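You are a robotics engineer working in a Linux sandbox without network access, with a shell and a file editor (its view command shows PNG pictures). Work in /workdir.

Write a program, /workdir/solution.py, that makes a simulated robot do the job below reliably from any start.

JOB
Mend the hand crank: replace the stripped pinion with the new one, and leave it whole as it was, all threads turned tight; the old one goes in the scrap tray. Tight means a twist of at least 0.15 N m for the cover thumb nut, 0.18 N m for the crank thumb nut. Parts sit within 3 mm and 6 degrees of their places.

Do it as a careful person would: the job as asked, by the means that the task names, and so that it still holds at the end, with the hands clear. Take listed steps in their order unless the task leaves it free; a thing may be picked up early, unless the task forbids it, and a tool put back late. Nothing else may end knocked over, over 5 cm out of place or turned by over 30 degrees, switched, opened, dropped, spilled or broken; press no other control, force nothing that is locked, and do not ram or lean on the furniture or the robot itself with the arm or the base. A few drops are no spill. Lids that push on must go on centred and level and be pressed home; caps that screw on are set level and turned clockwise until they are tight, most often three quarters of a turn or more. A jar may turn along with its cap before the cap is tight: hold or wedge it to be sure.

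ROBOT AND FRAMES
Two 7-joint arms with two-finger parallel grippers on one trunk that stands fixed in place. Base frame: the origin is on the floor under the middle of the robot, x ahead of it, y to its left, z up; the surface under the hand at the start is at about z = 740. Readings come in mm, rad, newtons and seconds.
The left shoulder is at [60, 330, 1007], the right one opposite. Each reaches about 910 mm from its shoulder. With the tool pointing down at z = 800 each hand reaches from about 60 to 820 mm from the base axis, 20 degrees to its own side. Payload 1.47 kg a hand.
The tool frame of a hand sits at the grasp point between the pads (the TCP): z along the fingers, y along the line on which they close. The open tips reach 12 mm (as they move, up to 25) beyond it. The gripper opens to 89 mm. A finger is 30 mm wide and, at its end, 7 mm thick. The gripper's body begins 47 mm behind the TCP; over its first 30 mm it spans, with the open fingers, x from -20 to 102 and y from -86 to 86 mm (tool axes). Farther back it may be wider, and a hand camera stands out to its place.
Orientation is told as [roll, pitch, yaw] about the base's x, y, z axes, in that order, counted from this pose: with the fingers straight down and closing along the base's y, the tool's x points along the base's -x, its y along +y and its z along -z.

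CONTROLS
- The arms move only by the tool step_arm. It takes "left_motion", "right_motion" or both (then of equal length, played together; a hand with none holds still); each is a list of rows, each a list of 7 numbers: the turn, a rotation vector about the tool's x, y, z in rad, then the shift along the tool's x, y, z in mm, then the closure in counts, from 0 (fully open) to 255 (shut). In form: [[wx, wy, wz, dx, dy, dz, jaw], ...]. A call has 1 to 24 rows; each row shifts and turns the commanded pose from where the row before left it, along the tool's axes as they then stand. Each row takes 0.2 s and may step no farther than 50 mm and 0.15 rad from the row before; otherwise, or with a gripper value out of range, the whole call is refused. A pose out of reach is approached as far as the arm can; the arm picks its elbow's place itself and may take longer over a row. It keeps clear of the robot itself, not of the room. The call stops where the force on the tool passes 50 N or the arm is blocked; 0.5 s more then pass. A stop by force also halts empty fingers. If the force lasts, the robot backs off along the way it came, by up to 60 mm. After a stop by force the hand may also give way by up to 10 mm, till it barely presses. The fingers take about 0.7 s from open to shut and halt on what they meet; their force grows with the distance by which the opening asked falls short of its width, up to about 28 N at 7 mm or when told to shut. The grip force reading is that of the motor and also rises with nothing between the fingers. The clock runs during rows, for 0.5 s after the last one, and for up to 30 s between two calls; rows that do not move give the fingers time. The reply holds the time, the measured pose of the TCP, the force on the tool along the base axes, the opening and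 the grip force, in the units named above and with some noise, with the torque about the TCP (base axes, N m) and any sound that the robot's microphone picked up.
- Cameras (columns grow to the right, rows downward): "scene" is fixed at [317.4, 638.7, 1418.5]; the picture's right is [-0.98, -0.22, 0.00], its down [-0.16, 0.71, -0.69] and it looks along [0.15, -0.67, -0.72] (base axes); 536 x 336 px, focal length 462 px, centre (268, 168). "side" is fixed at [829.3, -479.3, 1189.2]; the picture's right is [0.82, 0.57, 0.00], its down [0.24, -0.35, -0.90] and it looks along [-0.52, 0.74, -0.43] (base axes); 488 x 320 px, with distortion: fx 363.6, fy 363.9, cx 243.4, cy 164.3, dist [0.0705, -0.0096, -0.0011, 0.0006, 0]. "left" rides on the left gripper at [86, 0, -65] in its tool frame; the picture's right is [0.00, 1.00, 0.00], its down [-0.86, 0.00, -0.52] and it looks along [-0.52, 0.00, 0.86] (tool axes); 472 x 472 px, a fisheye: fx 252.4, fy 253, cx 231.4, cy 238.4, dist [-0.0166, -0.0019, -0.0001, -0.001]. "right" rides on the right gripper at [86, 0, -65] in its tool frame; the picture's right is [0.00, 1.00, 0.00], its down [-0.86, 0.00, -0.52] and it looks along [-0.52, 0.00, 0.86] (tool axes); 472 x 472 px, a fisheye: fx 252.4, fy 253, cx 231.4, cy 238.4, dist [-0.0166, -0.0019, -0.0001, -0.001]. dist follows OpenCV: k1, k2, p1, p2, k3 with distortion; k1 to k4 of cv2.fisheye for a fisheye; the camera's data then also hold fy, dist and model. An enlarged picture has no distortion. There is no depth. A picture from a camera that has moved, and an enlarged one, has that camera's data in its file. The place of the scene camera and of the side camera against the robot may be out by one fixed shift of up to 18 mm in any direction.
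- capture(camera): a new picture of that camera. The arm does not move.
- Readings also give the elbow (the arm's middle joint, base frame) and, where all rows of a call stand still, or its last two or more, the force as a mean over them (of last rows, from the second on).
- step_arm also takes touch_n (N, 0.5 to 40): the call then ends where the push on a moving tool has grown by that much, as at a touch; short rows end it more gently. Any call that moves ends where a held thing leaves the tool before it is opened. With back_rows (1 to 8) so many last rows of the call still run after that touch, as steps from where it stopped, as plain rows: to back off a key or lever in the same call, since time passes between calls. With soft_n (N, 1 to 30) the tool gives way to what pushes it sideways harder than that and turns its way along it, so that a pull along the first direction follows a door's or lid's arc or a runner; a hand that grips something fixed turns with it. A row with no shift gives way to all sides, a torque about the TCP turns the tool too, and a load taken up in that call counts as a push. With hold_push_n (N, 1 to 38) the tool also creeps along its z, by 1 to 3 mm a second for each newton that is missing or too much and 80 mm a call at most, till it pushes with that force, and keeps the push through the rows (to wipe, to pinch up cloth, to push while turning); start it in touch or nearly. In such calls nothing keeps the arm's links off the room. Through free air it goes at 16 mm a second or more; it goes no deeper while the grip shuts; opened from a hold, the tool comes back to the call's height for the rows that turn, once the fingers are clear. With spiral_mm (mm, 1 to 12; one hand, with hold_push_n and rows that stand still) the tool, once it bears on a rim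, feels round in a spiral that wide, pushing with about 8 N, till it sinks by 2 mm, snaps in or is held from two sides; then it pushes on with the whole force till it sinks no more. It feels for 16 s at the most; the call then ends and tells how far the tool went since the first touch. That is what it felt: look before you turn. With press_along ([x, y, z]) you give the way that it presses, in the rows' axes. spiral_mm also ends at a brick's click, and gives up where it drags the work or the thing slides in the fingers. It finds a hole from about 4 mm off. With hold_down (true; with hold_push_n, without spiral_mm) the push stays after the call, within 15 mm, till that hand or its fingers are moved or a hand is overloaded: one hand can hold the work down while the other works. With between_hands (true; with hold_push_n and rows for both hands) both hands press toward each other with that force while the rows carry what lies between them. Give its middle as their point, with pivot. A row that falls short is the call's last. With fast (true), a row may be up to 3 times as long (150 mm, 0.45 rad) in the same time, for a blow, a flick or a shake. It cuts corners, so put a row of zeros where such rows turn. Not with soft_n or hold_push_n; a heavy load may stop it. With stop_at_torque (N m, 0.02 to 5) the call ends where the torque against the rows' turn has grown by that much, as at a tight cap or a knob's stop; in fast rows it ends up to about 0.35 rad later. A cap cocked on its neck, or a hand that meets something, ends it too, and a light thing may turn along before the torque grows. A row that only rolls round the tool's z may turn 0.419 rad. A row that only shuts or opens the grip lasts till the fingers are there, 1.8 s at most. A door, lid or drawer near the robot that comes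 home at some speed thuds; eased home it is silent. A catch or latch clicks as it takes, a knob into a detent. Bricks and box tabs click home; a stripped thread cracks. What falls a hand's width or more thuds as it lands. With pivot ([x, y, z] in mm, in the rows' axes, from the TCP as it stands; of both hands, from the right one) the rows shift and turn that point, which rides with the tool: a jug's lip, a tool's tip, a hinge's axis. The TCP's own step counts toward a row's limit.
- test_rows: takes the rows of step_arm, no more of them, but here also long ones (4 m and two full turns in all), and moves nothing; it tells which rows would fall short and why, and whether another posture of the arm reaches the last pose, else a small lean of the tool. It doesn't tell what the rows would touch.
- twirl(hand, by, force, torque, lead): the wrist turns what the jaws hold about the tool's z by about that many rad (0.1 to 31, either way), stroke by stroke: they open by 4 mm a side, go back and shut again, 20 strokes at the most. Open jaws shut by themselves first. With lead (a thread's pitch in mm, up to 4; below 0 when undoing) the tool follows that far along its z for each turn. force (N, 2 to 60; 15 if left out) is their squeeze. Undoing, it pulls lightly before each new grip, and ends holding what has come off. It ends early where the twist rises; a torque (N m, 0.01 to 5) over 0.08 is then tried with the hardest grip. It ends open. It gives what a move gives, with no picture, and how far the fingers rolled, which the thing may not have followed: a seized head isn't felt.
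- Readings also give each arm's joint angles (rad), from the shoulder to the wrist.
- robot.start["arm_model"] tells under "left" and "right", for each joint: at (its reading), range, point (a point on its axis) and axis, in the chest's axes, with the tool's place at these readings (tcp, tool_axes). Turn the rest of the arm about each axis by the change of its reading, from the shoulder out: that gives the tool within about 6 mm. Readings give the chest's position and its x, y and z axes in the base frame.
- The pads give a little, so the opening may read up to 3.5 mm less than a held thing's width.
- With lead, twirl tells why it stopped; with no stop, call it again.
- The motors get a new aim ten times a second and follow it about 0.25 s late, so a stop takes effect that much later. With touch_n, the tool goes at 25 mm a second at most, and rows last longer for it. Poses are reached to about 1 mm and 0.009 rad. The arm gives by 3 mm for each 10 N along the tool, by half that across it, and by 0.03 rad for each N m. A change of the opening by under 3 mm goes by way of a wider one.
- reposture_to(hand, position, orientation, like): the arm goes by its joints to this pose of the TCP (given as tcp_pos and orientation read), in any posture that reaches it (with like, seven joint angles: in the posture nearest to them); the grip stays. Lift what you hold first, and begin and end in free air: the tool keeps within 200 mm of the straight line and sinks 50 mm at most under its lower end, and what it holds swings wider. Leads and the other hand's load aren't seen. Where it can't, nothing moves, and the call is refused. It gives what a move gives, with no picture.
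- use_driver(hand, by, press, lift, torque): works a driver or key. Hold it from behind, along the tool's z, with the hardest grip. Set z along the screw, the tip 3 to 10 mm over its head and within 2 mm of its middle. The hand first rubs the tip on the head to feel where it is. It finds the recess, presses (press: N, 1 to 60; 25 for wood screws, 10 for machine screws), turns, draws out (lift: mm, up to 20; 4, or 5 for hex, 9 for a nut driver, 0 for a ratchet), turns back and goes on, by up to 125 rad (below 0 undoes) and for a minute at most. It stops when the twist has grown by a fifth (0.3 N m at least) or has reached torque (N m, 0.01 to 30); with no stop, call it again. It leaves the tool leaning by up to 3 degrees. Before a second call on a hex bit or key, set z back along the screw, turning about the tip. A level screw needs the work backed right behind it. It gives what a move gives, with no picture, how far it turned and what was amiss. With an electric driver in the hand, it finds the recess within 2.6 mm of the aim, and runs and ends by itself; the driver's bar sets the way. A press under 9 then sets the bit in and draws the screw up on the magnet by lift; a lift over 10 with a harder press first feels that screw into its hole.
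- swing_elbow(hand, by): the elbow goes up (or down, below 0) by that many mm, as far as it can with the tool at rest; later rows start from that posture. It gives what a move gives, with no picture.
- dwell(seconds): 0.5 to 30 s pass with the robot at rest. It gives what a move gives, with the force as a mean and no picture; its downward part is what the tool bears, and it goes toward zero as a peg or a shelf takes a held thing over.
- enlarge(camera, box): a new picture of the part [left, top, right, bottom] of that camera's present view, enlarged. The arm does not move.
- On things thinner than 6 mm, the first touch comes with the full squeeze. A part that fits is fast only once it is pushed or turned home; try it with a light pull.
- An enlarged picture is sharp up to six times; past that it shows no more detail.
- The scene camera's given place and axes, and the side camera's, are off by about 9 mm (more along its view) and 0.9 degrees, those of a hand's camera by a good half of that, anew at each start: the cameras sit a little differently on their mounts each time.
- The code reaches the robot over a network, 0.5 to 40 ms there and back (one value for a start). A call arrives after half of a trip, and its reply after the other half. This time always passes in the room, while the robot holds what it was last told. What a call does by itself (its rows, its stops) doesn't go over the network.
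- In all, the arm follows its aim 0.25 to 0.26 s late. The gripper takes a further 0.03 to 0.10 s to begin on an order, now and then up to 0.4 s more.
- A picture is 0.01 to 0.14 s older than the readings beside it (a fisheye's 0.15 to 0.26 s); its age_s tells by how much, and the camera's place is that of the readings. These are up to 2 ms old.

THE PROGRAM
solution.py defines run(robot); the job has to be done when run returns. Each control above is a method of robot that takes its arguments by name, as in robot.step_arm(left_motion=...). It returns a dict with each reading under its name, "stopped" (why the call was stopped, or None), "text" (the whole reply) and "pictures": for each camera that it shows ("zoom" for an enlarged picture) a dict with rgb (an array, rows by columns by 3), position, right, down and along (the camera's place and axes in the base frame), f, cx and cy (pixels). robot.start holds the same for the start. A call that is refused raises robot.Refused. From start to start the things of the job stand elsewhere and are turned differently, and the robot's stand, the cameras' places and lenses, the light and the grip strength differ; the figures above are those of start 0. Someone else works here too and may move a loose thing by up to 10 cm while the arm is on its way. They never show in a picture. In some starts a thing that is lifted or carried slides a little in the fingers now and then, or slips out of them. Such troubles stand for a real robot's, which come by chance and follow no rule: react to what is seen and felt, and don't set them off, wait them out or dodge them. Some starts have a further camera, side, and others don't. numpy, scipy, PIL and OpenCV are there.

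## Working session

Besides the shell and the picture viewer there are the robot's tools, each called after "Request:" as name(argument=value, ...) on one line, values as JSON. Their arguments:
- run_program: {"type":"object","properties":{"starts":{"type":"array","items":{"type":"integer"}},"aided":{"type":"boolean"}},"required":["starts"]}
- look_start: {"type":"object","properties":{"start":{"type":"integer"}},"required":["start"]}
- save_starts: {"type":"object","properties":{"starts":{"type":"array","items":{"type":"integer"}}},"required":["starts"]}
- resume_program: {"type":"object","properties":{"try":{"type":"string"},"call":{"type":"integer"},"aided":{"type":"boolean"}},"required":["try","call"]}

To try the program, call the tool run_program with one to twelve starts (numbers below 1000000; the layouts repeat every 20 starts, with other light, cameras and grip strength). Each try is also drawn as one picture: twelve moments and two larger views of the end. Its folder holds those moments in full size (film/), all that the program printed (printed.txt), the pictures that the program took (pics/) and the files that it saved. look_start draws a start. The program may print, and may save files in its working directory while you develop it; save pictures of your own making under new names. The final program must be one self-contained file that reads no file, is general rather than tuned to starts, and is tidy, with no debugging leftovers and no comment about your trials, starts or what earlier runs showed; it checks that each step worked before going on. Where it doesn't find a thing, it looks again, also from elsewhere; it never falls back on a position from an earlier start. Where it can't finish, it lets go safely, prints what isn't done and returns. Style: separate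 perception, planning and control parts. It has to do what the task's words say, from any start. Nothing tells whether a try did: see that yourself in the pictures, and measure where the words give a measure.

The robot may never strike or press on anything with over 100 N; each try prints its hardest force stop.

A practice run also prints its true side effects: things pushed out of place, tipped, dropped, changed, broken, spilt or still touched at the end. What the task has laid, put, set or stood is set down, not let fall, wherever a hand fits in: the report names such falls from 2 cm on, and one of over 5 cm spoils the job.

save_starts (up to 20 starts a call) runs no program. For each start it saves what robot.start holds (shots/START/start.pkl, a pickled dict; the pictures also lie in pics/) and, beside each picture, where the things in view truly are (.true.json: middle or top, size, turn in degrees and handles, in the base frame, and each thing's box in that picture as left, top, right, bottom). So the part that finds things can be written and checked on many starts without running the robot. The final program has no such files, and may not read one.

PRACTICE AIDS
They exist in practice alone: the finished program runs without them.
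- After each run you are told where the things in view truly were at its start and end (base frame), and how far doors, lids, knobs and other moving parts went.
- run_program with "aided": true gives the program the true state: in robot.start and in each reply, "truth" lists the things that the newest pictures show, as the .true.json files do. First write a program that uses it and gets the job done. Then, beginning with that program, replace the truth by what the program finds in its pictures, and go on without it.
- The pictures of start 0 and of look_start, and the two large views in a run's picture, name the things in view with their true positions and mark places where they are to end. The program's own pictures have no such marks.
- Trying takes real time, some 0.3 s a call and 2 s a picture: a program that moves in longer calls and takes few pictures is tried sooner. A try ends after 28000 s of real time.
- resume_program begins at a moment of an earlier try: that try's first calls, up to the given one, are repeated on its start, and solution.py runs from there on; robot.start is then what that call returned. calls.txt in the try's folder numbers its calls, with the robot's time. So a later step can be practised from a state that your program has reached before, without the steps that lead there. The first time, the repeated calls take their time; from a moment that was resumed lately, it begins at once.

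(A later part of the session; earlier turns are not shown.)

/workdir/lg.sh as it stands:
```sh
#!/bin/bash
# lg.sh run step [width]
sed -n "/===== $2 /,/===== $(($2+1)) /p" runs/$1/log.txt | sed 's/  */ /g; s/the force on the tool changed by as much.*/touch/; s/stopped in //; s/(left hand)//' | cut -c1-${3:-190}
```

```bash
cd /workdir; ./lg.sh 019_start22 5 170 | tail -32; echo; ./lg.sh 019_start23 2 170 | tail -32; echo;  ./lg.sh 019_start28 12 170 | tail -22
```

```text
 410.9 #296 ===== 5 taking off the gear cover cpu 23
 410.9 #296 > take gear cover
 410.9 #296 > reach_for gear cover -2.00
 410.9 #296 > measure_crank -2.00
 411.9 #297 . l rows2 [361.9, 203.4, 850.9] [0.002, -0.001, -0.892] F [-0.2, -0.8, 0.0] Tz 0.02 w 33.7 j [ 0.26 -0.3 0.15 2.6 ] 
 417.3 #298 . l rows24 [479.0, 240.4, 884.6] [0.0, 0.001, 2.103] F [0.3, 0.2, 0.2] Tz -0.01 w 33.7 j [ 0.4 -0.03 -0.19 -0.82] 
 419.2 #299 . l rows7 [513.0, 250.8, 894.6] [-0.002, 0.002, 1.14] F [-0.1, 0.8, 0.6] Tz -0.01 w 33.7 j [ 0.36 0.06 -0.19 -1.84] 
 420.2 #301 < refine v49 (496.9 215.6 752.1 | 0.0 0.0 -114.4) [0 1 5] = [(496.7 215.7 752.1 | 0.0 0.0 -114.5) 0.90]
 420.2 #301 < refine v49 (496.9 215.6 752.1 | 0.0 0.0 -114.4) [0 1 5] = [(496.7 215.7 752.1 | 0.0 0.0 -114.5) 0.90]
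 420.2 #301 < grasp left gear cover 45.00 -2.00 = (496.7 215.7 826.6 | 0.0 0.0 -114.5)
 421.8 #302 . l rows1 [512.8, 250.9, 894.4] [-0.002, 0.002, 1.143] F [-0.6, 0.3, 0.4] Tz -0.02 w 45.0 j [ 0.36 0.06 -0.19 -1.84] 
 422.7 #303 . l rows2 [497.2, 216.0, 849.1] [-0.002, 0.0, 1.143] F [0.3, -0.1, 0.6] Tz 0.03 w 45.0 j [ 0.4 0.11 -0.15 -1.76] 
 423.7 #304 . l rows2 {'touch_n': 4.0} [496.2, 215.6, 835.0] [-0.002, 0.002, 1.143] F [-0.5, 0.0, -0.2] Tz 0.01 w 45.0 j [ 0.4 0.14 -0.14 -1.77] 
 424.8 #305 . l rows3 {'touch_n': 4.0} [497.3, 215.9, 826.3] [-0.002, 0.002, 1.143] F [0.2, 0.1, 0.2] Tz 0.04 w 45.0 j [ 0.4 0.16 -0.14 -1.77] 
 425.8 #307 < fit_gripped v50 COVER (496.7 215.7 776.1 | 0.0 0.0 -114.5) = [(496.8 215.8 776.1 | -0.0 0.1 -114.5) 0.88]
 425.8 #307 < sight COVER (496.7 215.7 776.1 | 0.0 0.0 -114.5) = (496.8 215.8 776.1 | -0.0 0.1 -114.5)
 425.8 #307 < reach_for = (496.8 215.8 776.1 | -0.0 0.1 -114.5)
 427.4 #308 . l rows1 [497.3, 216.0, 826.4] [-0.002, 0.002, 1.143] F [-3.2, 0.6, 2.7] Tz 0.04 w 34.0 j [ 0.4 0.16 -0.14 -1.77] 
 427.4 #308 > lift gear cover (496.8 215.8 776.1 | -0.0 0.1 -114.5) 39 12
 430.7 #309 . l rows14 {'touch_n': 12} [496.4, 216.1, 865.7] [-0.002, 0.0, 1.143] F [0.0, 0.0, -2.8] Tz 0.02 w 34.0 j [ 0.39 0.08 -0.14 -1.76] 
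 430.7 #309 < lift = True
 430.7 #309 > park 
 430.7 #309 < parking left COVER (0.3 -0.5 -50.3 | -0.1 0.2 0.0) (496.7 = (343.0 -139.0 752.1 | 0.0 0.0 -69.5)
 430.7 #309 > set_down (343.0 -139.0 752.1 | 0.0 0.0 -69.5)
 432.4 #310 . l rows1 [497.0, 215.5, 904.8] [-0.004, 0.0, 1.141] F [-0.6, -0.3, -0.1] Tz 0.02 w 34.0 j [ 0.39 0.01 -0.14 -1.74] 
 435.1 #311 . l rows10 [341.4, -141.1, 902.0] [-0.002, 0.002, 1.923] F [0.1, 0.6, -2.0] Tz 0.01 w 34.0 j [ 0.93 0.32 0.12 -0.15] 
 436.2 #312 . l rows2 [342.0, -138.1, 827.9] [-0.004, 0.0, 1.928] F [0.0, 0.4, -0.6] Tz -0.02 w 23.8 j [ 0.93 0.42 0.11 -0.14] 
 436.2 #312 !! set_down Lost a part slipped out of the fingers
 436.2 #312 !! park Lost a part slipped out of the fingers
 436.2 #312 END cpu 25

 163.1 #112 ===== 2 taking off the crank arm cpu 16
 163.1 #112 > take crank arm
 163.1 #112 > reach_for crank arm -2.00
 163.1 #112 > measure_crank -2.00
 164.4 #113 . l rows3 [381.8, 337.9, 914.5] [0.007, 0.03, -0.583] F [0.2, -0.1, 0.1] Tz 0.0 w 35.6 j [-0.02 -0.43 0.01 2.56] 
 169.8 #114 . l rows24 [473.9, 344.2, 914.4] [0.004, 0.009, 2.381] F [-1.1, 0.2, 0.7] Tz 0.0 w 35.6 j [ 0.43 -0.14 -0.46 -0.74] 
 172.1 #115 . l rows9 [506.4, 346.2, 914.2] [0.0, 0.004, 1.14] F [0.1, -0.5, -0.4] Tz 0.01 w 35.6 j [ 0.47 -0.02 -0.5 -2.04] 
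 172.8 #116 . l rows1 [507.5, 347.5, 893.6] [0.0, 0.005, 1.142] F [-0.4, 0.0, -0.6] Tz -0.01 w 35.6 j [ 0.46 0.02 -0.5 -2.06] 
 173.8 #118 < refine v22 (490.4 310.8 752.1 | 0.0 0.0 -114.5) [0 1 5] = [(490.8 310.9 752.1 | 0.0 0.0 -114.5) 0.93]
 173.8 #118 < refine v22 (491.4 310.8 752.1 | 0.0 0.0 -114.5) [0 1 5] = [(490.8 310.9 752.1 | 0.0 0.0 -114.5) 0.93]
 173.8 #118 < grasp left crank arm 37.00 -2.00 = (485.8 300.0 841.1 | 0.0 0.0 -114.5)
 175.6 #119 . l rows1 [507.4, 347.4, 892.7] [0.0, 0.004, 1.142] F [0.6, -0.4, 0.5] Tz 0.01 w 37.0 j [ 0.46 0.03 -0.5 -2.06] 
 176.5 #120 . l rows2 [486.3, 299.9, 864.9] [0.0, 0.002, 1.141] F [-0.3, 1.0, 0.6] Tz 0.02 w 37.0 j [ 0.51 0.01 -0.44 -1.94] 
 177.9 #121 . l rows3 {'touch_n': 4.0} [485.4, 301.1, 848.3] [0.0, 0.005, 1.142] F [-0.1, 0.2, 0.4] Tz 0.01 w 37.0 j [ 0.5 0.04 -0.44 -1.96] 
 178.8 #122 . l rows2 {'touch_n': 4.0} [485.9, 299.6, 841.1] [0.0, -0.003, 1.141] F [0.4, 0.4, 0.4] Tz 0.02 w 37.0 j [ 0.51 0.06 -0.44 -1.95] 
 179.8 #124 < fit_gripped v23 CRANK_ARM (490.8 310.9 812.9 | 0.0 -4.3 -114.5 = [(490.0 310.2 812.7 | 0.0 -3.9 -114.6) 0.90]
 179.8 #124 < sight CRANK_ARM (490.8 310.9 812.9 | 0.0 -4.3 -114.5) = (490.0 310.2 812.7 | 0.0 -3.9 -114.6)
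 179.8 #124 < reach_for = (490.0 310.2 812.7 | 0.0 -3.9 -114.6)
 180.9 #125 . l rows1 [485.6, 299.9, 840.9] [0.002, 0.0, 1.143] F [-1.2, 1.0, 0.0] Tz -0.02 w 25.9 j [ 0.51 0.06 -0.44 -1.96] 
 180.9 #125 > lift crank arm (490.0 310.2 812.7 | 0.0 -3.9 -114.6) 31 12
 183.7 #126 . l rows11 {'touch_n': 12} [487.5, 298.0, 873.8] [-0.002, 0.0, 1.142] F [-0.1, 0.6, -1.8] Tz -0.02 w 25.9 j [ 0.5 -0.01 -0.43 -1.92] 
 183.7 #126 < lift = True
 183.7 #126 > park 
 183.7 #126 < parking left CRANK_ARM (-11.2 -0.2 -28.2 | 0.1 -3.9 -0.0) = (423.0 441.0 752.1 | 0.0 0.0 -114.6)
 183.7 #126 > set_down (423.0 441.0 752.1 | 0.0 0.0 -114.6)
 184.7 #127 . l rows1 [486.1, 298.2, 888.1] [0.0, 0.0, 1.144] F [0.1, -0.4, -2.1] Tz 0.03 w 25.9 j [ 0.5 -0.04 -0.43 -1.91] 
 186.0 #128 . l rows4 [415.2, 429.1, 890.7] [0.002, 0.007, 1.14] F [-0.2, -0.5, -0.4] Tz 0.05 w 0.0 j [ 0.39 -0.28 -0.65 -2.1 ] 
 186.0 #128 !! set_down Lost a part slipped out of the fingers
 186.0 #128 !! park Lost a part slipped out of the fingers
 186.0 #128 END cpu 17

 881.4 #619 < spot CRANK_NUT (447.6 384.4 752.0 | 0.0 0.0 0.0) 13.40 = (448.9 383.3 752.0 | 0.0 0.0 0.0)
 881.4 #619 < grasp left crank thumb nut 37.70 -1.52 = (448.9 383.3 781.0 | 0.0 0.0 75.0)
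 883.5 #620 . l rows7 [449.5, 384.5, 866.3] [0.003, 0.0, -1.836] F [0.6, -0.4, 1.0] Tz -0.01 w 36.9 j [-0.14 -0.1 -0. 1.16] 
 884.5 #621 . l rows2 [449.8, 382.1, 804.9] [0.001, 0.0, -1.833] F [0.4, -0.1, -0.4] Tz 0.01 w 36.9 j [-0.13 0.05 0. 1.17] 
 885.7 #622 . l rows2 {'touch_n': 4.0} [449.8, 381.9, 788.0] [0.001, 0.0, -1.833] F [-0.1, 1.2, 0.1] Tz -0.02 w 36.9 j [-0.13 0.09 0. 1.18] 
 886.7 #623 . l rows2 {'touch_n': 4.0} [448.4, 383.2, 781.5] [0.001, 0.0, -1.833] F [0.3, -0.2, -0.7] Tz -0.04 w 36.9 j [-0.14 0.11 -0. 1.17] 
 887.7 #625 < fit_gripped v104 CRANK_NUT (448.9 383.3 752.0 | 0.0 0.0 0.0) = [(448.6 383.4 751.7 | 0.2 -0.1 0.0) 0.99]
 887.7 #625 < sight CRANK_NUT (448.9 383.3 752.0 | 0.0 0.0 0.0) = (448.6 383.4 751.7 | 0.2 -0.1 0.0)
 887.7 #625 < reach_for = (448.6 383.4 751.7 | 0.2 -0.1 0.0)
 888.8 #626 . l rows1 [448.7, 382.9, 781.7] [0.003, 0.0, -1.833] F [0.0, -0.1, -0.8] Tz 0.04 w 26.7 j [-0.13 0.11 0. 1.17] 
 888.8 #626 > lift crank thumb nut (448.6 383.4 751.7 | 0.2 -0.1 0.0) 8 12
 889.9 #627 . l rows3 {'touch_n': 12} [448.2, 383.1, 788.9] [0.003, 0.0, -1.833] F [0.3, 0.4, 0.3] Tz -0.01 w 26.7 j [-0.13 0.09 -0. 1.17] 
 889.9 #627 < lift = True
 889.9 #627 < free_turn left crank thumb nut = [-2.88 2.32]
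 889.9 #627 > slide_on 2.32 3.50
 889.9 #627 > measure_crank 2.32
 891.3 #628 . l rows4 [448.3, 383.2, 917.9] [0.001, 0.0, -1.833] F [0.1, -0.3, -0.8] Tz 0.0 w 26.7 j [-0.13 -0.2 -0. 1.17] 
 893.2 #629 . l rows8 [478.2, 210.7, 918.5] [0.0, 0.005, -1.096] F [-0.6, -2.3, -1.2] Tz 0.0 w 0.0 j [-0.02 -0.06 0.29 2.31] STOP row 8 : the held thing left the tool; th
 893.2 #629 !! measure_crank Lost a part slipped out of the fingers
 893.2 #629 !! slide_on Lost a part slipped out of the fingers
 893.2 #629 !! screw_on Lost a part slipped out of the fingers
 893.2 #629 END cpu 40
```

```bash
cd /workdir; ./lg.sh 019_start24 3 170 | grep -v "rows2 \[" | cut -c1-170 | tail -40; grep -h twist_felt runs/019_start*/log.txt | awk '{printf "%s ", $NF}'
```

```text
 465.7 #389 . l rows1 {'touch_n': 4.0} [692.6, 64.2, 834.6] [-0.005, -0.002, 0.147] F [0.3, -0.5, -0.1] Tz 0.0 w 32.6 j [ 0.13 0.97 0.48 -2.42] 
 466.6 #390 . l rows1 [692.5, 64.1, 834.6] [-0.005, -0.002, 0.147] F [0.3, -0.6, 0.8] Tz -0.01 w 24.7 j [ 0.13 0.97 0.48 -2.42] 
 466.6 #390 < grip_nut cover thumb nut (692.3 63.4 805.6 | 0.0 0.0 -171.8 = (692.4 63.4 804.9 | 0.0 0.0 -171.8)
 468.3 #391 . l rows6 {'fast': True} [693.1, 63.9, 835.5] [0.004, 0.002, 2.349] F [-0.2, -0.5, -0.3] Tz 0.01 w 24.7 j [ 0.33 0.92 0.11 -0.35] 
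 469.3 #392 . l rows1 [693.0, 63.9, 835.5] [0.004, 0.002, 2.347] F [0.3, 0.4, -0.4] Tz 0.01 w 32.8 j [ 0.33 0.92 0.11 -0.36] 
 471.0 #393 . l rows6 {'fast': False} [691.8, 63.1, 834.4] [0.0, 0.0, 0.14] F [-0.1, -0.4, 0.1] Tz 0.02 w 32.8 j [ 0.14 0.97 0.48 -2.42] 
 472.0 #395 < fit_gripped v63 COVER_NUT (692.4 63.4 805.2 | 0.0 0.0 -171.8) = [(692.6 63.9 805.0 | 0.0 -0.2 -171.8) 0.98]
 472.0 #395 < sight COVER_NUT (692.4 63.4 805.2 | 0.0 0.0 -171.8) = (692.6 63.9 805.0 | 0.0 -0.2 -171.8)
 472.9 #396 . l rows1 {'touch_n': 4.0} [691.9, 63.4, 834.6] [0.0, 0.0, 0.145] F [0.3, 0.2, 0.4] Tz -0.02 w 32.8 j [ 0.14 0.97 0.48 -2.42] 
 474.0 #397 . l rows1 [692.8, 63.3, 834.6] [0.0, -0.002, 0.145] F [0.4, 0.2, 0.0] Tz 0.02 w 24.8 j [ 0.14 0.97 0.48 -2.42] 
 474.0 #397 < grip_nut cover thumb nut (692.4 63.4 805.2 | 0.0 0.0 -171.8 = (692.6 63.9 805.0 | 0.0 0.0 -171.8)
 475.8 #398 . l rows6 {'fast': True} [692.4, 64.2, 835.4] [0.002, 0.0, 2.351] F [0.7, -1.4, 0.4] Tz 0.0 w 24.8 j [ 0.34 0.92 0.11 -0.35] 
 476.7 #399 . l rows1 [692.4, 64.3, 835.4] [0.002, 0.0, 2.346] F [0.2, -0.6, -0.6] Tz 0.0 w 33.0 j [ 0.33 0.92 0.11 -0.36] 
 478.6 #400 . l rows6 {'fast': False} [692.4, 63.4, 834.9] [0.002, 0.0, 0.145] F [0.2, 0.8, -0.7] Tz 0.0 w 32.6 j [ 0.14 0.97 0.48 -2.42] 
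 479.6 #402 < fit_gripped v64 COVER_NUT (692.6 63.9 805.3 | 0.0 0.0 -171.8) = [(692.3 63.8 804.9 | 0.0 -0.2 -171.8) 0.98]
 479.6 #402 < sight COVER_NUT (692.6 63.9 805.3 | 0.0 0.0 -171.8) = (692.3 63.8 804.9 | 0.0 -0.2 -171.8)
 480.5 #403 . l rows1 {'touch_n': 4.0} [692.5, 63.3, 834.7] [0.0, -0.002, 0.147] F [0.4, 0.2, 0.5] Tz 0.0 w 32.4 j [ 0.14 0.97 0.48 -2.41] 
 481.4 #404 . l rows1 [692.4, 63.3, 834.4] [0.0, 0.0, 0.147] F [0.2, 0.0, -0.4] Tz 0.02 w 25.1 j [ 0.14 0.97 0.48 -2.41] 
 481.4 #404 < grip_nut cover thumb nut (692.6 63.9 805.3 | 0.0 0.0 -171.8 = (692.3 63.8 804.9 | 0.0 0.0 -171.8)
 483.2 #405 . l rows6 {'fast': True} [693.0, 63.8, 835.2] [0.0, 0.0, 2.351] F [-0.6, -0.1, 0.7] Tz 0.01 w 25.1 j [ 0.34 0.92 0.11 -0.35] 
 484.1 #406 . l rows1 [692.9, 63.9, 835.1] [0.0, 0.0, 2.346] F [0.1, 0.4, 0.4] Tz 0.01 w 32.8 j [ 0.34 0.92 0.11 -0.36] 
 485.8 #407 . l rows6 {'fast': False} [692.8, 64.5, 834.8] [0.003, -0.002, 0.143] F [-0.3, -0.2, 0.0] Tz 0.03 w 32.8 j [ 0.14 0.97 0.48 -2.42] 
 486.9 #409 < fit_gripped v65 COVER_NUT (692.3 63.8 805.3 | 0.0 0.0 -171.8) = [(692.6 63.8 805.1 | 0.0 -0.1 -171.8) 0.98]
 486.9 #409 < sight COVER_NUT (692.3 63.8 805.3 | 0.0 0.0 -171.8) = (692.6 63.8 805.1 | 0.0 -0.1 -171.8)
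 487.7 #410 . l rows1 {'touch_n': 4.0} [692.8, 64.2, 835.1] [0.004, -0.002, 0.147] F [0.3, 0.5, 1.0] Tz -0.04 w 32.8 j [ 0.14 0.97 0.48 -2.41] 
 488.6 #411 . l rows1 [692.7, 64.0, 835.2] [0.004, -0.002, 0.147] F [0.1, -0.7, 0.6] Tz 0.01 w 24.8 j [ 0.14 0.97 0.48 -2.41] 
 488.6 #411 < grip_nut cover thumb nut (692.3 63.8 805.3 | 0.0 0.0 -171.8 = (692.6 63.8 805.1 | 0.0 0.0 -171.8)
 490.4 #412 . l rows6 {'fast': True} [693.1, 64.0, 835.2] [0.002, -0.002, 2.347] F [0.2, -2.2, 0.2] Tz -0.01 w 24.8 j [ 0.34 0.92 0.11 -0.35] 
 491.3 #413 . l rows1 [692.7, 64.7, 835.2] [0.002, -0.002, 2.346] F [-1.0, -0.2, 0.6] Tz 0.02 w 32.9 j [ 0.33 0.92 0.11 -0.36] 
 493.0 #414 . l rows6 {'fast': False} [692.2, 63.2, 835.4] [0.003, 0.002, 0.141] F [0.5, 0.1, 0.5] Tz -0.02 w 32.9 j [ 0.14 0.98 0.48 -2.42] 
 494.0 #416 < fit_gripped v66 COVER_NUT (692.6 63.8 805.4 | 0.0 0.0 -171.8) = [(692.7 64.0 805.0 | 0.0 -0.1 -171.8) 0.95]
 494.0 #416 < sight COVER_NUT (692.6 63.8 805.4 | 0.0 0.0 -171.8) = (692.7 64.0 805.0 | 0.0 -0.1 -171.8)
 494.9 #417 . l rows1 {'touch_n': 4.0} [692.7, 64.3, 834.2] [0.002, 0.002, 0.145] F [0.6, -0.3, 0.2] Tz -0.01 w 32.9 j [ 0.14 0.98 0.48 -2.42] 
 495.8 #418 . l rows1 [692.7, 64.0, 834.1] [0.002, 0.002, 0.145] F [0.0, -0.5, -0.7] Tz -0.02 w 24.6 j [ 0.14 0.98 0.48 -2.42] 
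 495.8 #418 < grip_nut cover thumb nut (692.6 63.8 805.4 | 0.0 0.0 -171.8 = (692.7 64.0 805.0 | 0.0 0.0 -171.8)
 497.6 #419 . l rows6 {'fast': True} [693.0, 64.1, 835.5] [0.004, 0.003, 2.347] F [0.1, -1.9, 0.6] Tz 0.02 w 24.6 j [ 0.33 0.92 0.11 -0.36] 
 498.5 #420 . l rows1 [693.1, 64.9, 835.4] [0.004, 0.003, 2.346] F [-0.4, -0.5, 0.2] Tz -0.01 w 32.2 j [ 0.33 0.92 0.11 -0.36] 
 500.2 #421 . l rows6 {'fast': False} [692.7, 64.7, 835.3] [-0.002, -0.002, 0.145] F [0.4, -0.3, 0.2] Tz -0.03 w 32.2 j [ 0.14 0.97 0.48 -2.42] 
 500.2 #421 !! unscrew Failure the cover thumb nut doesn't come off
 500.2 #421 END cpu 24
-0.02 -0.05 -0.06 0.08 -0.11 0.02 -0.08 -0.05 -0.05 -0.02 0.03 -0.01 -0.04 0.01 -0.15 -0.03 -0.02 -0.04 -0.04 -0.01 -0.07 -0.04 -0.02 -0.05 -0.08 -0.06 
```

```bash
cd /workdir; ./lg.sh 019_start21 9 230 | sed -n '/> slide_on/,$p' | grep -v "fit_gripped\|grip_nut" | cut -c1-230 | tail -48
```

```text
 593.3 #437 . l rows1 [396.5, 70.7, 832.9] [0.0, 0.0, -1.202] F [1.2, -0.5, -0.2] Tz 0.0 w 25.0 j [-1.04 -0.83 1.6 1.89] 
 596.5 #438 . l rows13 {'fast': True, 'stop_at_torque': 0.25} [395.7, 69.9, 832.1] [-0.005, 0.0, -0.12] F [-1.2, -0.7, 2.2] Tz 0.03 w 25.0 j [-1.56 -0.11 2.21 -2.72] 
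 597.4 #439 . l rows1 [396.0, 70.6, 830.9] [-0.004, 0.002, -0.117] F [-0.1, 1.2, -1.5] Tz 0.03 w 32.9 j [-1.56 -0.12 2.21 -2.72] 
 600.8 #440 . l rows13 {'fast': False} [396.1, 70.5, 831.3] [-0.001, -0.002, -1.197] F [-0.6, 0.0, 0.4] Tz 0.01 w 32.9 j [-1.04 -0.83 1.6 1.89] 
 601.8 #442 < sight COVER_NUT (396.8 70.1 804.0 | 0.0 0.0 111.3) = (397.0 69.3 803.1 | -0.0 -0.1 111.3)
 602.6 #443 . l rows1 {'touch_n': 4.0} [396.4, 69.7, 831.2] [-0.002, -0.002, -1.201] F [-0.8, 0.1, 0.1] Tz -0.02 w 32.9 j [-1.05 -0.83 1.61 1.89] 
 603.5 #444 . l rows1 [396.6, 69.8, 831.2] [-0.002, -0.002, -1.201] F [0.9, 0.6, -0.7] Tz 0.0 w 24.8 j [-1.05 -0.83 1.61 1.89] 
 606.7 #445 . l rows13 {'fast': True, 'stop_at_torque': 0.25} [396.8, 69.8, 830.1] [0.0, 0.002, -0.12] F [0.2, -0.3, 0.5] Tz -0.01 w 24.8 j [-1.59 -0.12 2.25 -2.72] 
 607.6 #446 . l rows1 [396.8, 69.7, 830.1] [-0.002, 0.002, -0.12] F [0.7, 0.1, -0.7] Tz 0.03 w 32.5 j [-1.59 -0.12 2.24 -2.72] 
 610.7 #447 . l rows13 {'fast': False} [396.5, 70.1, 830.1] [0.002, -0.005, -1.194] F [0.2, 1.2, 0.1] Tz -0.03 w 32.5 j [-1.04 -0.83 1.61 1.9 ] 
 611.8 #449 < sight COVER_NUT (397.0 69.3 803.1 | 0.0 0.0 111.3) = (396.7 69.6 802.4 | -0.0 -0.2 111.3)
 612.6 #450 . l rows1 {'touch_n': 4.0} [396.0, 70.1, 829.7] [0.0, -0.003, -1.201] F [-0.2, -0.4, -0.8] Tz 0.01 w 32.5 j [-1.04 -0.82 1.61 1.89] 
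 613.5 #451 . l rows1 [396.3, 70.3, 829.8] [0.002, -0.003, -1.201] F [0.8, 0.2, 0.5] Tz 0.0 w 24.4 j [-1.04 -0.82 1.61 1.89] 
 616.6 #452 . l rows13 {'fast': True, 'stop_at_torque': 0.25} [396.2, 69.8, 828.8] [-0.003, 0.0, -0.117] F [1.2, 0.4, -0.1] Tz -0.01 w 24.4 j [-1.58 -0.12 2.24 -2.72] 
 617.6 #453 . l rows1 [396.2, 69.8, 828.8] [-0.003, 0.0, -0.117] F [-0.7, -0.6, -1.1] Tz -0.03 w 32.4 j [-1.58 -0.12 2.24 -2.72] 
 620.7 #454 . l rows13 {'fast': False} [396.2, 69.0, 828.3] [0.002, -0.003, -1.192] F [0.4, -0.4, 0.1] Tz 0.01 w 32.4 j [-1.04 -0.82 1.62 1.9 ] 
 621.7 #456 < sight COVER_NUT (396.7 69.6 802.4 | 0.0 0.0 111.3) = (396.9 69.7 801.5 | 0.0 -0.1 111.3)
 622.6 #457 . l rows1 {'touch_n': 4.0} [396.3, 69.1, 829.5] [0.002, -0.003, -1.197] F [0.2, 0.5, -0.7] Tz 0.02 w 32.4 j [-1.04 -0.82 1.62 1.9 ] 
 623.5 #458 . l rows1 [396.8, 69.2, 829.6] [0.002, -0.003, -1.197] F [0.0, 0.2, -0.3] Tz 0.04 w 24.9 j [-1.05 -0.82 1.62 1.9 ] 
 626.6 #459 . l rows13 {'fast': True, 'stop_at_torque': 0.25} [397.3, 69.7, 828.5] [-0.002, 0.001, -0.122] F [2.8, -0.1, 1.5] Tz -0.03 w 24.9 j [-1.57 -0.13 2.23 -2.74] 
 627.5 #460 . l rows1 [396.3, 69.9, 827.8] [-0.002, 0.001, -0.122] F [0.7, 0.4, -0.6] Tz -0.03 w 32.6 j [-1.57 -0.13 2.23 -2.73] 
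 630.8 #461 . l rows13 {'fast': False} [397.0, 69.4, 828.4] [0.004, -0.002, -1.197] F [-0.4, 0.4, 0.4] Tz -0.02 w 32.6 j [-1.05 -0.82 1.62 1.9 ] 
 631.8 #463 < sight COVER_NUT (396.9 69.7 801.5 | 0.0 0.0 111.3) = (396.9 69.6 800.5 | -0.0 -0.0 111.3)
 632.7 #464 . l rows1 {'touch_n': 4.0} [396.9, 69.6, 828.2] [0.004, -0.001, -1.201] F [-0.3, 0.0, 0.1] Tz -0.01 w 32.6 j [-1.05 -0.82 1.62 1.9 ] 
 633.6 #465 . l rows1 [396.5, 69.5, 828.3] [0.002, -0.001, -1.201] F [0.1, -0.2, 0.3] Tz -0.04 w 24.9 j [-1.05 -0.82 1.62 1.9 ] 
 639.0 #466 . l rows24 {'fast': False, 'stop_at_torque': 0.25} [396.5, 70.0, 827.8] [0.0, 0.002, 2.726] F [0.0, -0.8, 0.6] Tz -0.02 w 24.9 j [-1.18 -0.32 1.83 -0.1 ] 
 645.0 #467 . l rows24 {'fast': False, 'stop_at_torque': 0.25} [396.9, 70.0, 827.4] [0.0, 0.005, 0.375] F [1.9, -1.6, -2.7] Tz 0.02 w 24.9 j [-1.51 -0.15 2.17 -2.26] 
 646.5 #468 . l rows5 {'fast': False, 'stop_at_torque': 0.25} [396.9, 69.9, 827.3] [0.0, 0.004, -0.117] F [1.9, -2.0, -2.4] Tz 0.04 w 24.9 j [-1.62 -0.13 2.28 -2.72] 
 648.2 #469 . l rows1 [396.8, 70.0, 828.2] [0.002, 0.005, -0.117] F [0.4, 1.1, 0.0] Tz 0.01 w 32.5 j [-1.62 -0.13 2.28 -2.72] 
 651.3 #470 . l rows13 {'fast': False} [396.9, 70.2, 828.3] [0.002, 0.002, -1.197] F [-0.2, 0.6, 0.4] Tz 0.01 w 32.5 j [-1.05 -0.82 1.62 1.9 ] 
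 652.4 #472 < sight COVER_NUT (396.9 69.6 800.5 | 0.0 0.0 111.3) = (397.1 69.6 799.7 | 0.0 0.0 111.3)
 653.2 #473 . l rows1 {'touch_n': 4.0} [396.6, 70.4, 828.0] [0.0, 0.002, -1.203] F [0.7, -0.3, -0.6] Tz 0.0 w 32.5 j [-1.05 -0.81 1.62 1.9 ] 
 654.2 #474 . l rows1 [396.5, 70.4, 828.0] [0.0, 0.003, -1.203] F [-0.7, 0.1, 0.1] Tz -0.03 w 24.9 j [-1.05 -0.81 1.62 1.9 ] 
 659.5 #475 . l rows24 {'fast': False, 'stop_at_torque': 0.25} [397.0, 69.5, 827.7] [0.0, 0.002, 2.728] F [-0.8, -2.9, 0.4] Tz -0.04 w 24.9 j [-1.19 -0.32 1.84 -0.1 ] 
 664.8 #476 . l rows24 {'fast': False, 'stop_at_torque': 0.25} [396.5, 69.6, 827.3] [0.002, 0.007, 0.373] F [0.2, -3.5, -0.3] Tz 0.02 w 24.9 j [-1.52 -0.15 2.18 -2.26] 
 667.1 #477 . l rows5 {'fast': False, 'stop_at_torque': 0.25} [396.4, 69.9, 827.3] [-0.002, 0.004, -0.112] F [1.9, -1.4, -3.6] Tz 0.0 w 24.9 j [-1.6 -0.13 2.26 -2.72] 
 668.8 #478 . l rows1 [396.5, 69.9, 829.2] [-0.002, 0.004, -0.112] F [-1.0, -0.1, -0.2] Tz -0.02 w 32.6 j [-1.6 -0.12 2.26 -2.71] 
 671.9 #479 . l rows13 {'fast': False} [397.3, 70.5, 828.3] [0.0, -0.002, -1.192] F [-0.7, -0.6, -0.1] Tz -0.02 w 32.6 j [-1.05 -0.8 1.63 1.91] 
 672.9 #481 < sight COVER_NUT (397.1 69.6 799.7 | 0.0 0.0 111.3) = (396.9 69.8 798.9 | 0.0 -0.0 111.3)
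 673.8 #482 . l rows1 {'touch_n': 4.0} [397.2, 70.2, 828.2] [-0.002, -0.002, -1.197] F [-0.2, 0.6, -0.2] Tz -0.01 w 32.6 j [-1.06 -0.8 1.63 1.91] 
 674.7 #483 . l rows1 [396.8, 70.2, 829.0] [-0.002, -0.002, -1.197] F [-1.0, -0.4, 0.4] Tz -0.02 w 24.1 j [-1.05 -0.79 1.63 1.91] 
 679.6 #484 . l rows24 {'fast': False, 'stop_at_torque': 0.25} [397.4, 70.0, 828.8] [0.0, -0.002, -2.981] F [0.5, -0.3, -0.5] Tz -0.16 w 24.6 j [-1.13 -0.41 1.77 0.39] STOP row 19 : the torque grew by the amount asked; the command
 680.6 #485 < twist_felt = -0.02
 681.6 #486 < twist_felt = -0.05
 682.6 #487 . l rows1 [397.4, 70.0, 828.9] [0.0, -0.002, -2.976] F [-1.2, 0.5, -0.2] Tz 0.02 w 32.6 j [-1.13 -0.41 1.77 0.39] 
 683.6 #489 < sight COVER_NUT (396.9 69.8 798.9 | 0.0 0.0 111.3) = (397.1 70.2 798.9 | -0.4 0.1 111.3)
 685.2 #490 . l rows4 {'touch_n': 10} [397.8, 69.0, 852.7] [0.0, -0.002, -2.976] F [1.0, 0.1, 0.0] Tz -0.01 w 32.6 j [-1.02 -0.39 1.64 0.42] 
 685.2 #490 ===== 10 putting on the cover thumb nut cpu 32
```

```bash
cd /workdir; ./lg.sh 019_start25 11 200 | sed -n '/> slide_on/,$p' | cut -c1-200 | head -48
```

```text
 886.0 #691 > slide_on -2.15 28
 886.0 #691 > measure_crank -2.15
 887.0 #692 . l rows2 [528.5, 282.4, 860.3] [0.002, 0.0, 1.007] F [0.2, 0.9, -1.9] Tz -0.01 w 25.8 j [ 2.03 -1.61 -1.29 -1.17] 
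 888.1 #693 . l rows3 [562.7, 181.9, 895.0] [0.002, 0.002, 0.998] F [0.3, -0.2, -2.4] Tz 0.03 w 25.8 j [ 2.36 -1.5 -1.28 -1.07] 
 889.1 #695 < refine v109 (541.1 148.1 752.0 | 0.0 0.0 -122.9) [0 1 5] = [(541.3 147.3 752.0 | 0.0 0.0 -122.9) 0.78]
 889.1 #695 < refine v109 (541.1 147.1 752.0 | 0.0 0.0 -122.9) [0 1 5] = [(541.3 147.3 752.0 | 0.0 0.0 -122.9) 0.78]
 890.6 #696 . l rows2 [535.2, 137.2, 890.4] [0.0, -0.072, 1.0] F [-0.3, 0.0, -1.9] Tz 0.03 w 25.8 j [ 2.44 -1.47 -1.3 -0.93] 
 891.7 #698 < fit_gripped v110 CRANK_ARM (542.3 148.1 862.4 | -0.0 -0.0 -122 = [(543.4 148.6 861.9 | 0.0 0.3 -122.2) 0.88]
 891.7 #698 < sight CRANK_ARM (542.3 148.1 862.4 | -0.0 -0.0 -122.9) = (543.4 148.6 861.9 | 0.0 0.3 -122.2)
 891.7 #698 < check_hold = (-12.2 -0.0 -29.5 | 0.0 -3.7 0.6)
 891.7 #698 > measure_seat 
 891.7 #699 < refine v111 (541.3 147.3 752.0 | 0.0 0.0 -122.9) [0 1] = [(540.9 147.4 752.0 | 0.0 0.0 -122.9) 0.73]
 891.7 #699 < measure_seat = True
 892.9 #700 . l rows2 {'touch_n': 4.0} [534.1, 136.1, 876.7] [0.0, -0.065, 0.99] F [1.1, 0.7, -0.9] Tz 0.05 w 25.8 j [ 2.43 -1.49 -1.32 -0.94] 
 894.1 #701 . l rows3 {'touch_n': 4.0} [533.2, 135.8, 872.5] [0.0, -0.066, 0.99] F [-0.2, -0.2, -1.5] Tz 0.0 w 25.8 j [ 2.43 -1.49 -1.33 -0.94] 
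 894.8 #702 . l rows1 {'touch_n': 4.0} [533.1, 135.9, 870.9] [0.0, -0.065, 0.99] F [0.3, 0.3, -1.3] Tz -0.04 w 25.8 j [ 2.43 -1.49 -1.33 -0.94] 
 896.9 #703 . l rows24 {'touch_n': 5.0} [533.2, 136.1, 866.8] [0.0, -0.066, 0.99] F [-0.1, 0.6, 0.0] Tz 0.03 w 25.8 j [ 2.43 -1.49 -1.34 -0.94] STOP row 8 : touch
 898.0 #704 . l rows3 {'touch_n': 15} [532.4, 135.5, 878.7] [0.0, -0.066, 0.99] F [-0.5, 0.4, -1.6] Tz -0.01 w 25.8 j [ 2.43 -1.48 -1.32 -0.94] 
 898.0 #704 > measure_crank -2.15
 898.7 #705 . l rows1 [532.8, 135.9, 888.6] [0.0, -0.065, 0.99] F [0.5, -0.7, -0.5] Tz -0.01 w 25.8 j [ 2.43 -1.46 -1.31 -0.94] 
 899.6 #706 . l rows2 [562.5, 178.8, 893.9] [0.0, 0.002, 0.997] F [-1.2, -0.1, -1.3] Tz -0.01 w 25.8 j [ 2.36 -1.5 -1.29 -1.07] 
 900.6 #708 < refine v112 (540.9 147.4 752.0 | 0.0 0.0 -122.9) [0 1 5] = [(541.5 147.5 752.0 | 0.0 0.0 -122.9) 0.78]
 900.6 #708 < refine v112 (541.9 147.4 752.0 | 0.0 0.0 -122.9) [0 1 5] = [(541.5 147.5 752.0 | 0.0 0.0 -122.8) 0.78]
 902.2 #709 . l rows2 [533.9, 136.5, 891.4] [0.0, -0.066, 0.988] F [0.4, 0.1, -2.1] Tz -0.02 w 25.8 j [ 2.44 -1.46 -1.3 -0.94] 
 903.2 #711 < fit_gripped v113 CRANK_ARM (541.2 147.6 862.5 | 0.0 0.0 -122.8 = [(541.8 147.6 862.5 | 0.0 -0.0 -122.8) 0.89]
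 903.2 #711 < sight CRANK_ARM (541.2 147.6 862.5 | 0.0 0.0 -122.8) = (541.8 147.6 862.5 | 0.0 -0.0 -122.8)
 903.2 #711 < check_hold = (-12.5 0.4 -29.6 | 0.0 -3.7 0.6)
 903.2 #711 > measure_seat 
 903.2 #712 < refine v114 (541.5 147.5 752.0 | 0.0 0.0 -122.8) [0 1] = [(541.4 147.4 752.0 | 0.0 0.0 -122.8) 0.73]
 903.2 #712 < measure_seat = True
 904.6 #713 . l rows2 {'touch_n': 4.0} [533.4, 135.5, 876.9] [0.002, -0.065, 0.988] F [0.9, 0.0, -2.1] Tz -0.01 w 25.8 j [ 2.43 -1.48 -1.33 -0.94] 
 905.7 #714 . l rows3 {'touch_n': 4.0} [533.2, 135.3, 872.4] [0.002, -0.065, 0.988] F [-0.3, -0.1, -1.0] Tz 0.0 w 25.8 j [ 2.43 -1.48 -1.34 -0.94] 
 906.4 #715 . l rows1 {'touch_n': 4.0} [533.5, 135.1, 870.2] [0.0, -0.065, 0.988] F [0.6, 0.3, -1.4] Tz 0.0 w 25.8 j [ 2.43 -1.48 -1.34 -0.94] 
 908.2 #716 . l rows24 {'touch_n': 5.0} [533.4, 135.8, 867.2] [0.002, -0.066, 0.988] F [0.1, 0.0, -0.6] Tz 0.0 w 25.8 j [ 2.42 -1.48 -1.35 -0.94] STOP row 6 : touch
 909.3 #717 . l rows3 {'touch_n': 15} [532.7, 135.6, 878.9] [0.0, -0.065, 0.988] F [-0.1, 0.6, -1.3] Tz -0.01 w 25.8 j [ 2.43 -1.46 -1.33 -0.94] 
 909.3 #717 > measure_crank -2.15
 910.1 #718 . l rows1 [532.7, 135.6, 888.7] [0.002, -0.065, 0.988] F [-0.4, 0.5, -1.2] Tz 0.01 w 25.8 j [ 2.43 -1.45 -1.32 -0.94] 
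 911.0 #719 . l rows2 [562.5, 179.0, 894.2] [0.004, -0.002, 0.995] F [-0.1, 0.0, -1.5] Tz 0.05 w 25.8 j [ 2.36 -1.48 -1.3 -1.07] 
 912.0 #721 < refine v115 (541.4 147.4 752.0 | 0.0 0.0 -122.8) [0 1 5] = [(541.5 147.2 752.0 | 0.0 0.0 -122.9) 0.78]
 912.0 #721 < refine v115 (541.4 147.4 752.0 | 0.0 0.0 -122.8) [0 1 5] = [(541.5 147.2 752.0 | 0.0 0.0 -122.9) 0.78]
 913.5 #722 . l rows2 [532.9, 135.5, 891.9] [0.004, -0.065, 0.988] F [0.6, 0.5, -1.3] Tz 0.01 w 25.8 j [ 2.44 -1.45 -1.31 -0.94] 
 914.5 #724 < fit_gripped v116 CRANK_ARM (541.1 147.2 862.7 | -0.1 -0.1 -122 = [(541.0 147.7 862.6 | -0.1 0.0 -122.8) 0.90]
 914.5 #724 < sight CRANK_ARM (541.1 147.2 862.7 | -0.1 -0.1 -122.9) = (541.0 147.7 862.6 | -0.1 0.0 -122.8)
 914.5 #724 < check_hold = (-12.9 0.0 -29.8 | 0.0 -3.6 0.7)
 914.5 #724 > measure_seat 
 914.5 #725 < refine v117 (541.5 147.2 752.0 | 0.0 0.0 -122.9) [0 1] = [(541.1 147.4 752.0 | 0.0 0.0 -122.9) 0.72]
 914.5 #725 < measure_seat = True
 915.9 #726 . l rows2 {'touch_n': 4.0} [533.1, 135.3, 877.0] [0.004, -0.061, 0.977] F [0.0, 0.2, -1.8] Tz 0.0 w 25.8 j [ 2.43 -1.46 -1.34 -0.95] 
```

```bash
cd /workdir; ls runs/019_start22; for s in 21 22 23 24 25 26 27 28; do echo "== $s"; grep -h "=====\|< check_hold" runs/019_start$s/log.txt | sed 's/.*===== \([0-9]*\).*/\n\1:/; s/.*check_hold = //' | tr -d '\n' | sed 's/ | /|/g'; echo; done | cut -c1-1100; grep -h "torque grew" runs/019_start*/log.txt | sed 's/.*Tz \([-0-9.]*\) .*STOP row \([0-9]*\).*/\1/' | tr '\n' ' '
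```

```text
calls.txt
ck0.pkl
ck1.pkl
ck2.pkl
ck3.pkl
ck4.pkl
ck5.pkl
film
film.png
log.txt
pics
printed.txt
solution.py
views.pkl
== 21
0:1: 149.9 #105   < check_hold  = (0.1 -0.2 -29.5|0.1 -0.2 -0.0)2: 177.2 #126   < check_hold  = (-11.6 0.7 -27.9|-0.2 -3.7 -0.4)3: 286.2 #206   < check_hold  = (1.6 -0.3 -30.1|-0.1 -0.3 0.1)4: 415.3 #295   < check_hold  = (-0.5 -0.2 -30.4|0.3 -0.2 -0.6)5: 446.6 #316   < check_hold  = (-1.8 0.5 -51.6|-0.1 3.3 -0.4)6: 474.5 #340   < check_hold  = (-5.2 0.2 -29.6|0.1 -0.3 -0.3)7: 502.9 #365   < check_hold  = (-4.7 0.6 -29.2|-0.1 -0.1 -179.9)8: 536.9 #394   < check_hold  = (0.4 0.6 -50.8|0.4 -0.0 -0.4)9: 576.3 #424   < check_hold  = (-1.1 -0.2 -29.3|0.1 -0.1 -175.0)10: 704.6 #510   < check_hold  = (-0.3 -0.2 -29.4|0.0 -0.0 90.1)11: 831.7 #596   < check_hold  = (-11.8 0.6 -28.7|-0.0 -4.7 1.1)12: 868.0 #626   < check_hold  = (0.1 -0.4 -28.3|-0.0 -0.0 -174.9)13:
== 22
0:1: 146.5 #106   < check_hold  = (-0.7 0.0 -30.4|0.1 -0.1 -0.1)2: 177.1 #129   < check_hold  = (-11.5 -0.3 -28.5|-0.0 -3.8 -0.2)3: 294.7 #211   < check_hold  = (0.2 0.2 -31.0|0.1 -0.3 -0.3)4: 405.0 #292   < check_hold  = (-0.6 0.1 -30.7|-0.0 0.0 -0.1)5:
== 23
0:1: 157.0 #108   < check_hold  = (-1.0 -0.1 -29.4|0.1 1.7 0.1)2:
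== 24
0:1: 153.9 #105   < check_hold  = (-0.1 0.3 -30.0|-0.3 -0.5 0.0)2: 185.5 #128   < check_hold  = (-12.6 -0.5 -28.6|-0.3 -3.8 -0.6)3:
== 25
0:1: 148.5 #106   < check_hold  = (-1.1 0.1 -31.0|-0.1 -0.1 -0.4)2: 178.8 #129   < check_hold  = (-11.9 0.3 -28.7|0.1 -2.0 0.3)3: 278.9 #203   < check_hold  = (-0.1 -0.1 -31.0|0.1 -0.1 -0.1)4: 386.4 #278   < check_hold  = (-0.6 -0.2 -31.5|-0.0 0.1 -0.3)5: 417.8 #300   < check_hold  = (-1.2 1.0 -53.0|0.3 2.6 -0.3)6: 446.7 #324   < check_hold  = (-4.6 0.3 -28.5|-0.2 -0.2 -6.9)7: 471.1 #348   < check_hold  = (-5.1 0.1 -29.2|-0.3 0.0 100.4)8: 501.8 #377   < check_hold  = (0.3 0.5 -50.4|-0.0 0.0 -0.1)9: 542.4 #409   < check_hold  = (-1.1 -0.1 -29.3|-0.2 -0.1 -115.0)10: 715.5 #551   < check_hold  = (-1.5 -0.4 -29.7|-0.3 0.3 130.1)11: 891.7 #698   < check_hold  = (-12.2 -0.0 -29.5|0.0 -3.7 0.6) 903.2 #711   < check_hold  = (-12.5 0.4 -29.6|0.0 -3.7 0.6) 914.5 #724   < check_hold  = (-12.9 0.0 -29.8|0.0 -3.6 0.7) 926.0 #737   < check_hold  = (-13.1 0.5 -30.1|0.0 -3.6 0.5)
== 26
0:1: 150.0 #106   < check_hold  = (0.9 -0.8 -30.4|0.2 -0.1 -0.0)2: 181.3 #129   < check_hold  = (-11.6 -0.2 -28.0|0.1 -3.7 -0.0)3: 294.1 #210   < check_hold  = (1.5 -0.2 -30.4|-0.1 -0.2 -0.1)4: 403.0 #285   < check_hold  = (0.5 -0.6 -30.7|-0.0 0.1 -0.4)5: 434.1 #307   < check_hold  = (-0.1 -0.3 -50.4|-0.1 1.2 -0.1)6: 462.9 #331   < check_hold  = (-5.6 -0.0 -30.2|0.2 -0.2 -0.1)7: 489.1 #356   < check_hold  = (-4.9 0.1 -28.6|0.1 -0.1 140.1)8: 518.1 #384   < check_hold  = (0.7 -0.3 -50.7|0.3 -0.1 -0.1)9: 558.8 #415   < check_hold  = (1.1 -0.4 -29.4|-0.0 0.0 -154.9)10: 691.3 #501   < check_hold  = (-1.0 -0.2 -28.9|-0.0 0.2 99.9) 704.0 #515   < check_hold  = (-0.6 -0.7 -28.7|0.1 0.2 99.9)11: 831.8 #600   < check_hold  = (-11.3 -0.1 -28.6|-0.1 -4.3 -0.6) 846.6 #613   <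 check_hold  = (-11.2 -0.1 -28.8|-0.1 -4.4 -0.5)12: 887.4 #644   < check_hold  = (2.4 -0.7 -29.3|0.2 0.1 -119.8)13:
== 27
0:1: 153.2 #106   < check_hold  = (-0.1 0.2 -29.4|0.1 -0.4 -0.2)2: 182.8 #129   < check_hold  = (-11.7 -0.7 -29.4|-0.1 -3.4 -0.2)3: 300.7 #210   < check_hold  = (-0.1 0.1 -30.7|0.1 -0.3 0.0)4: 443.2 #312   < check_hold  = (-0.7 0.1 -30.8|-0.1 -0.1 -0.3)5: 476.2 #334   < check_hold  = (-1.0 -0.6 -50.3|0.1 0.8 -0.1)6: 505.4 #357   < check_hold  = (-5.0 -0.6 -28.4|-0.5 -0.0 -8.1)7: 536.4 #382   < check_hold  = (-5.5 -0.4 -29.3|0.0 0.2 161.0)8: 569.7 #410   < check_hold  = (1.2 -0.2 -50.1|0.0 -0.1 0.1)9: 610.8 #441   < check_hold  = (-0.4 0.5 -28.6|-0.0 0.0 -80.2)10: 747.0 #528   < check_hold  = (0.7 0.1 -29.5|-0.1 0.0 104.8)11: 874.6 #613   < check_hold  = (-11.5 -0.6 -27.4|0.0 -4.7 -0.5)12: 912.7 #644   < check_hold  = (-0.1 0.0 -28.9|-0.1 0.1 -149.9)13:
== 28
0:1: 150.4 #106   < check_hold  = (0.6 0.2 -30.3|0.1 -0.2 -0.1)2: 180.7 #129   < check_hold  = (-11.6 -0.5 -28.4|0.2 -3.5 0.2)3: 280.4 #202   < check_hold  = (-1.1 0.0 -31.1|0.1 -0.2 -0.3)4: 387.8 #277   < check_hold  = (-2.0 0.7 -30.1|0.0 -1.5 -0.3)5: 417.3 #298   < check_hold  = (-0.4 -0.5 -50.4|-0.0 0.2 0.0)6: 446.9 #322   < check_hold  = (-4.7 -0.1 -29.0|-0.0 0.1 -0.2)7: 486.5 #349   < check_hold  = (-5.1 -0.3 -29.1|-0.0 0.1 160.1)8: 518.0 #377   < check_hold  = (-0.9 -0.5 -49.8|0.1 0.3 0.2)9: 559.2 #409   < check_hold  = (0.7 0.4 -28.6|0.2 0.3 -144.9)10: 696.2 #496   < check_hold  = (1.2 0.1 -29.9|-0.2 -0.4 49.9)11: 828.6 #582   < check_hold  = (-12.2 -0.3 -27.0|0.1 -4.5 -0.4)12:
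 679.6 #484  . l rows24 {'fast': False, 'stop_at_torque': 0.25} [397.4, 70.0, 828.8] [0.0, -0.002, -2.981] F [0.5, -0.3, -0.5] Tz -0.16 w 24.6 j [-1.13 -0.41  1.77  0.39] STOP stopped in row 19 (left hand): the torque grew by the amount asked; the commanded pose is now the measured one   807.2 #570  . l rows24 {'fast': False, 'stop_at_torque': 0.25} [317.8, 47.6, 828.3] [-0.002, 0.0, 2.937] F [-0.5, 0.7, 0.5] Tz -0.16 w 24.9 j [-0.13 -0.08  0.96  0.55] STOP stopped in row 21 (left hand): the torque grew by the amount asked; the commanded pose is now the measured one   970.8 #686  . l rows24 {'fast': False, 'stop_at_torque': 0.28} [345.0, 103.4, 858.7] [0.001, 0.002, -2.941] F [0.0, 0.4, 1.3] Tz -0.21 w 26.3 j [ 0.31 -0.2   0.37  0.8 ] STOP stopped in row 19 (left hand): the torque grew by the amount asked; the commanded pose is now the measured one   685.7 #524  . l rows24 {'fast': False, 'stop_at_torque': 0.25} [547.5, 88.4, 829.2] [-0.005, 0.0, 3.026] F [1.0, 0.7, 0.6] Tz -0.18 w 25.0 j [ 2.57 -1.66 -1.34  1.1 ] STOP stopped in row 12 (left hand): the torque grew by the amount asked; the commanded pose is now the measured one   865.8 #673  . l rows24 {'fast': False, 'stop_at_torque': 0.25} [480.0, 130.4, 828.8] [-0.007, 0.002, -2.407] F [0.5, 0.0, 0.5] Tz -0.11 w 24.3 j [ 2.34 -1.62 -1.37  2.04] STOP stopped in row 3 (left hand): the torque grew by the amount asked; the commanded pose is now the measured one   665.7 #475  . l rows24 {'fast': False, 'stop_at_torque': 0.25} [541.4, 133.4, 828.3] [0.003, 0.004, -2.682] F [-0.9, 0.3, -0.6] Tz -0.19 w 25.0 j [ 1.29  0.58 -1.    0.42] STOP stopped in row 19 (left hand): the torque grew by the amount asked; the commanded pose is now the measured one   805.1 #575  . l rows24 {'fast': False, 'stop_at_torque': 0.25} [471.9, 177.9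, 828.8] [0.002, 0.003, -2.583] F [0.3, 1.1, 0.0] Tz -0.16 w 24.5 j [ 1.26  0.19 -0.91  0.74] STOP stopped in row 18 (left hand): the torque grew by the amount asked; the commanded pose is now the measured one   982.2 #702  . l rows24 {'fast': False, 'stop_at_torque': 0.28} [531.6, 195.3, 856.7] [0.003, 0.002, -2.463] F [0.0, 0.2, 0.1] Tz -0.15 w 26.7 j [ 0.94  0.27 -0.69  0.79] STOP stopped in row 18 (left hand): the torque grew by the amount asked; the commanded pose is now the measured one   717.7 #501  . l rows24 {'fast': False, 'stop_at_torque': 0.25} [664.5, 92.6, 827.5] [-0.002, 0.0, -2.831] F [-0.5, 1.1, -0.2] Tz -0.18 w 24.4 j [ 0.57  0.78 -0.28  0.56] STOP stopped in row 21 (left hand): the torque grew by the amount asked; the commanded pose is now the measured one   848.9 #588  . l rows24 {'fast': False, 'stop_at_torque': 0.25} [582.8, 101.8, 829.0] [0.002, -0.003, -2.845] F [-0.7, 0.3, 0.1] Tz -0.17 w 24.2 j [ 0.61  0.5  -0.22  0.61] STOP stopped in row 20 (left hand): the torque grew by the amount asked; the commanded pose is now the measured one  1014.0 #704  . l rows24 {'fast': False, 'stop_at_torque': 0.28} [628.7, 143.6, 857.9] [0.002, 0.002, -2.558] F [-0.2, 1.0, -0.6] Tz -0.11 w 26.9 j [ 0.53  0.55 -0.26  0.8 ] STOP stopped in row 18 (left hand): the torque grew by the amount asked; the commanded pose is now the measured one   671.6 #471  . l rows24 {'fast': False, 'stop_at_torque': 0.25} [491.8, 173.1, 829.3] [-0.002, 0.0, -2.672] F [-0.1, 1.0, 0.5] Tz -0.15 w 24.5 j [0.26 0.18 0.09 0.84] STOP stopped in row 19 (left hand): the torque grew by the amount asked; the commanded pose is now the measured one   802.9 #556  . l rows24 {'fast': False, 'stop_at_torque': 0.25} [409.6, 169.6, 828.6] [0.002, 0.0, -2.854] F [-0.2, -0.6, -0.4] Tz -0.19 w 24.7 j [ 0.21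 -0.04  0.22  0.7 ] STOP stopped in row 20 (left hand): the torque grew by the amount asked; the commanded pose is now the measured one  
```

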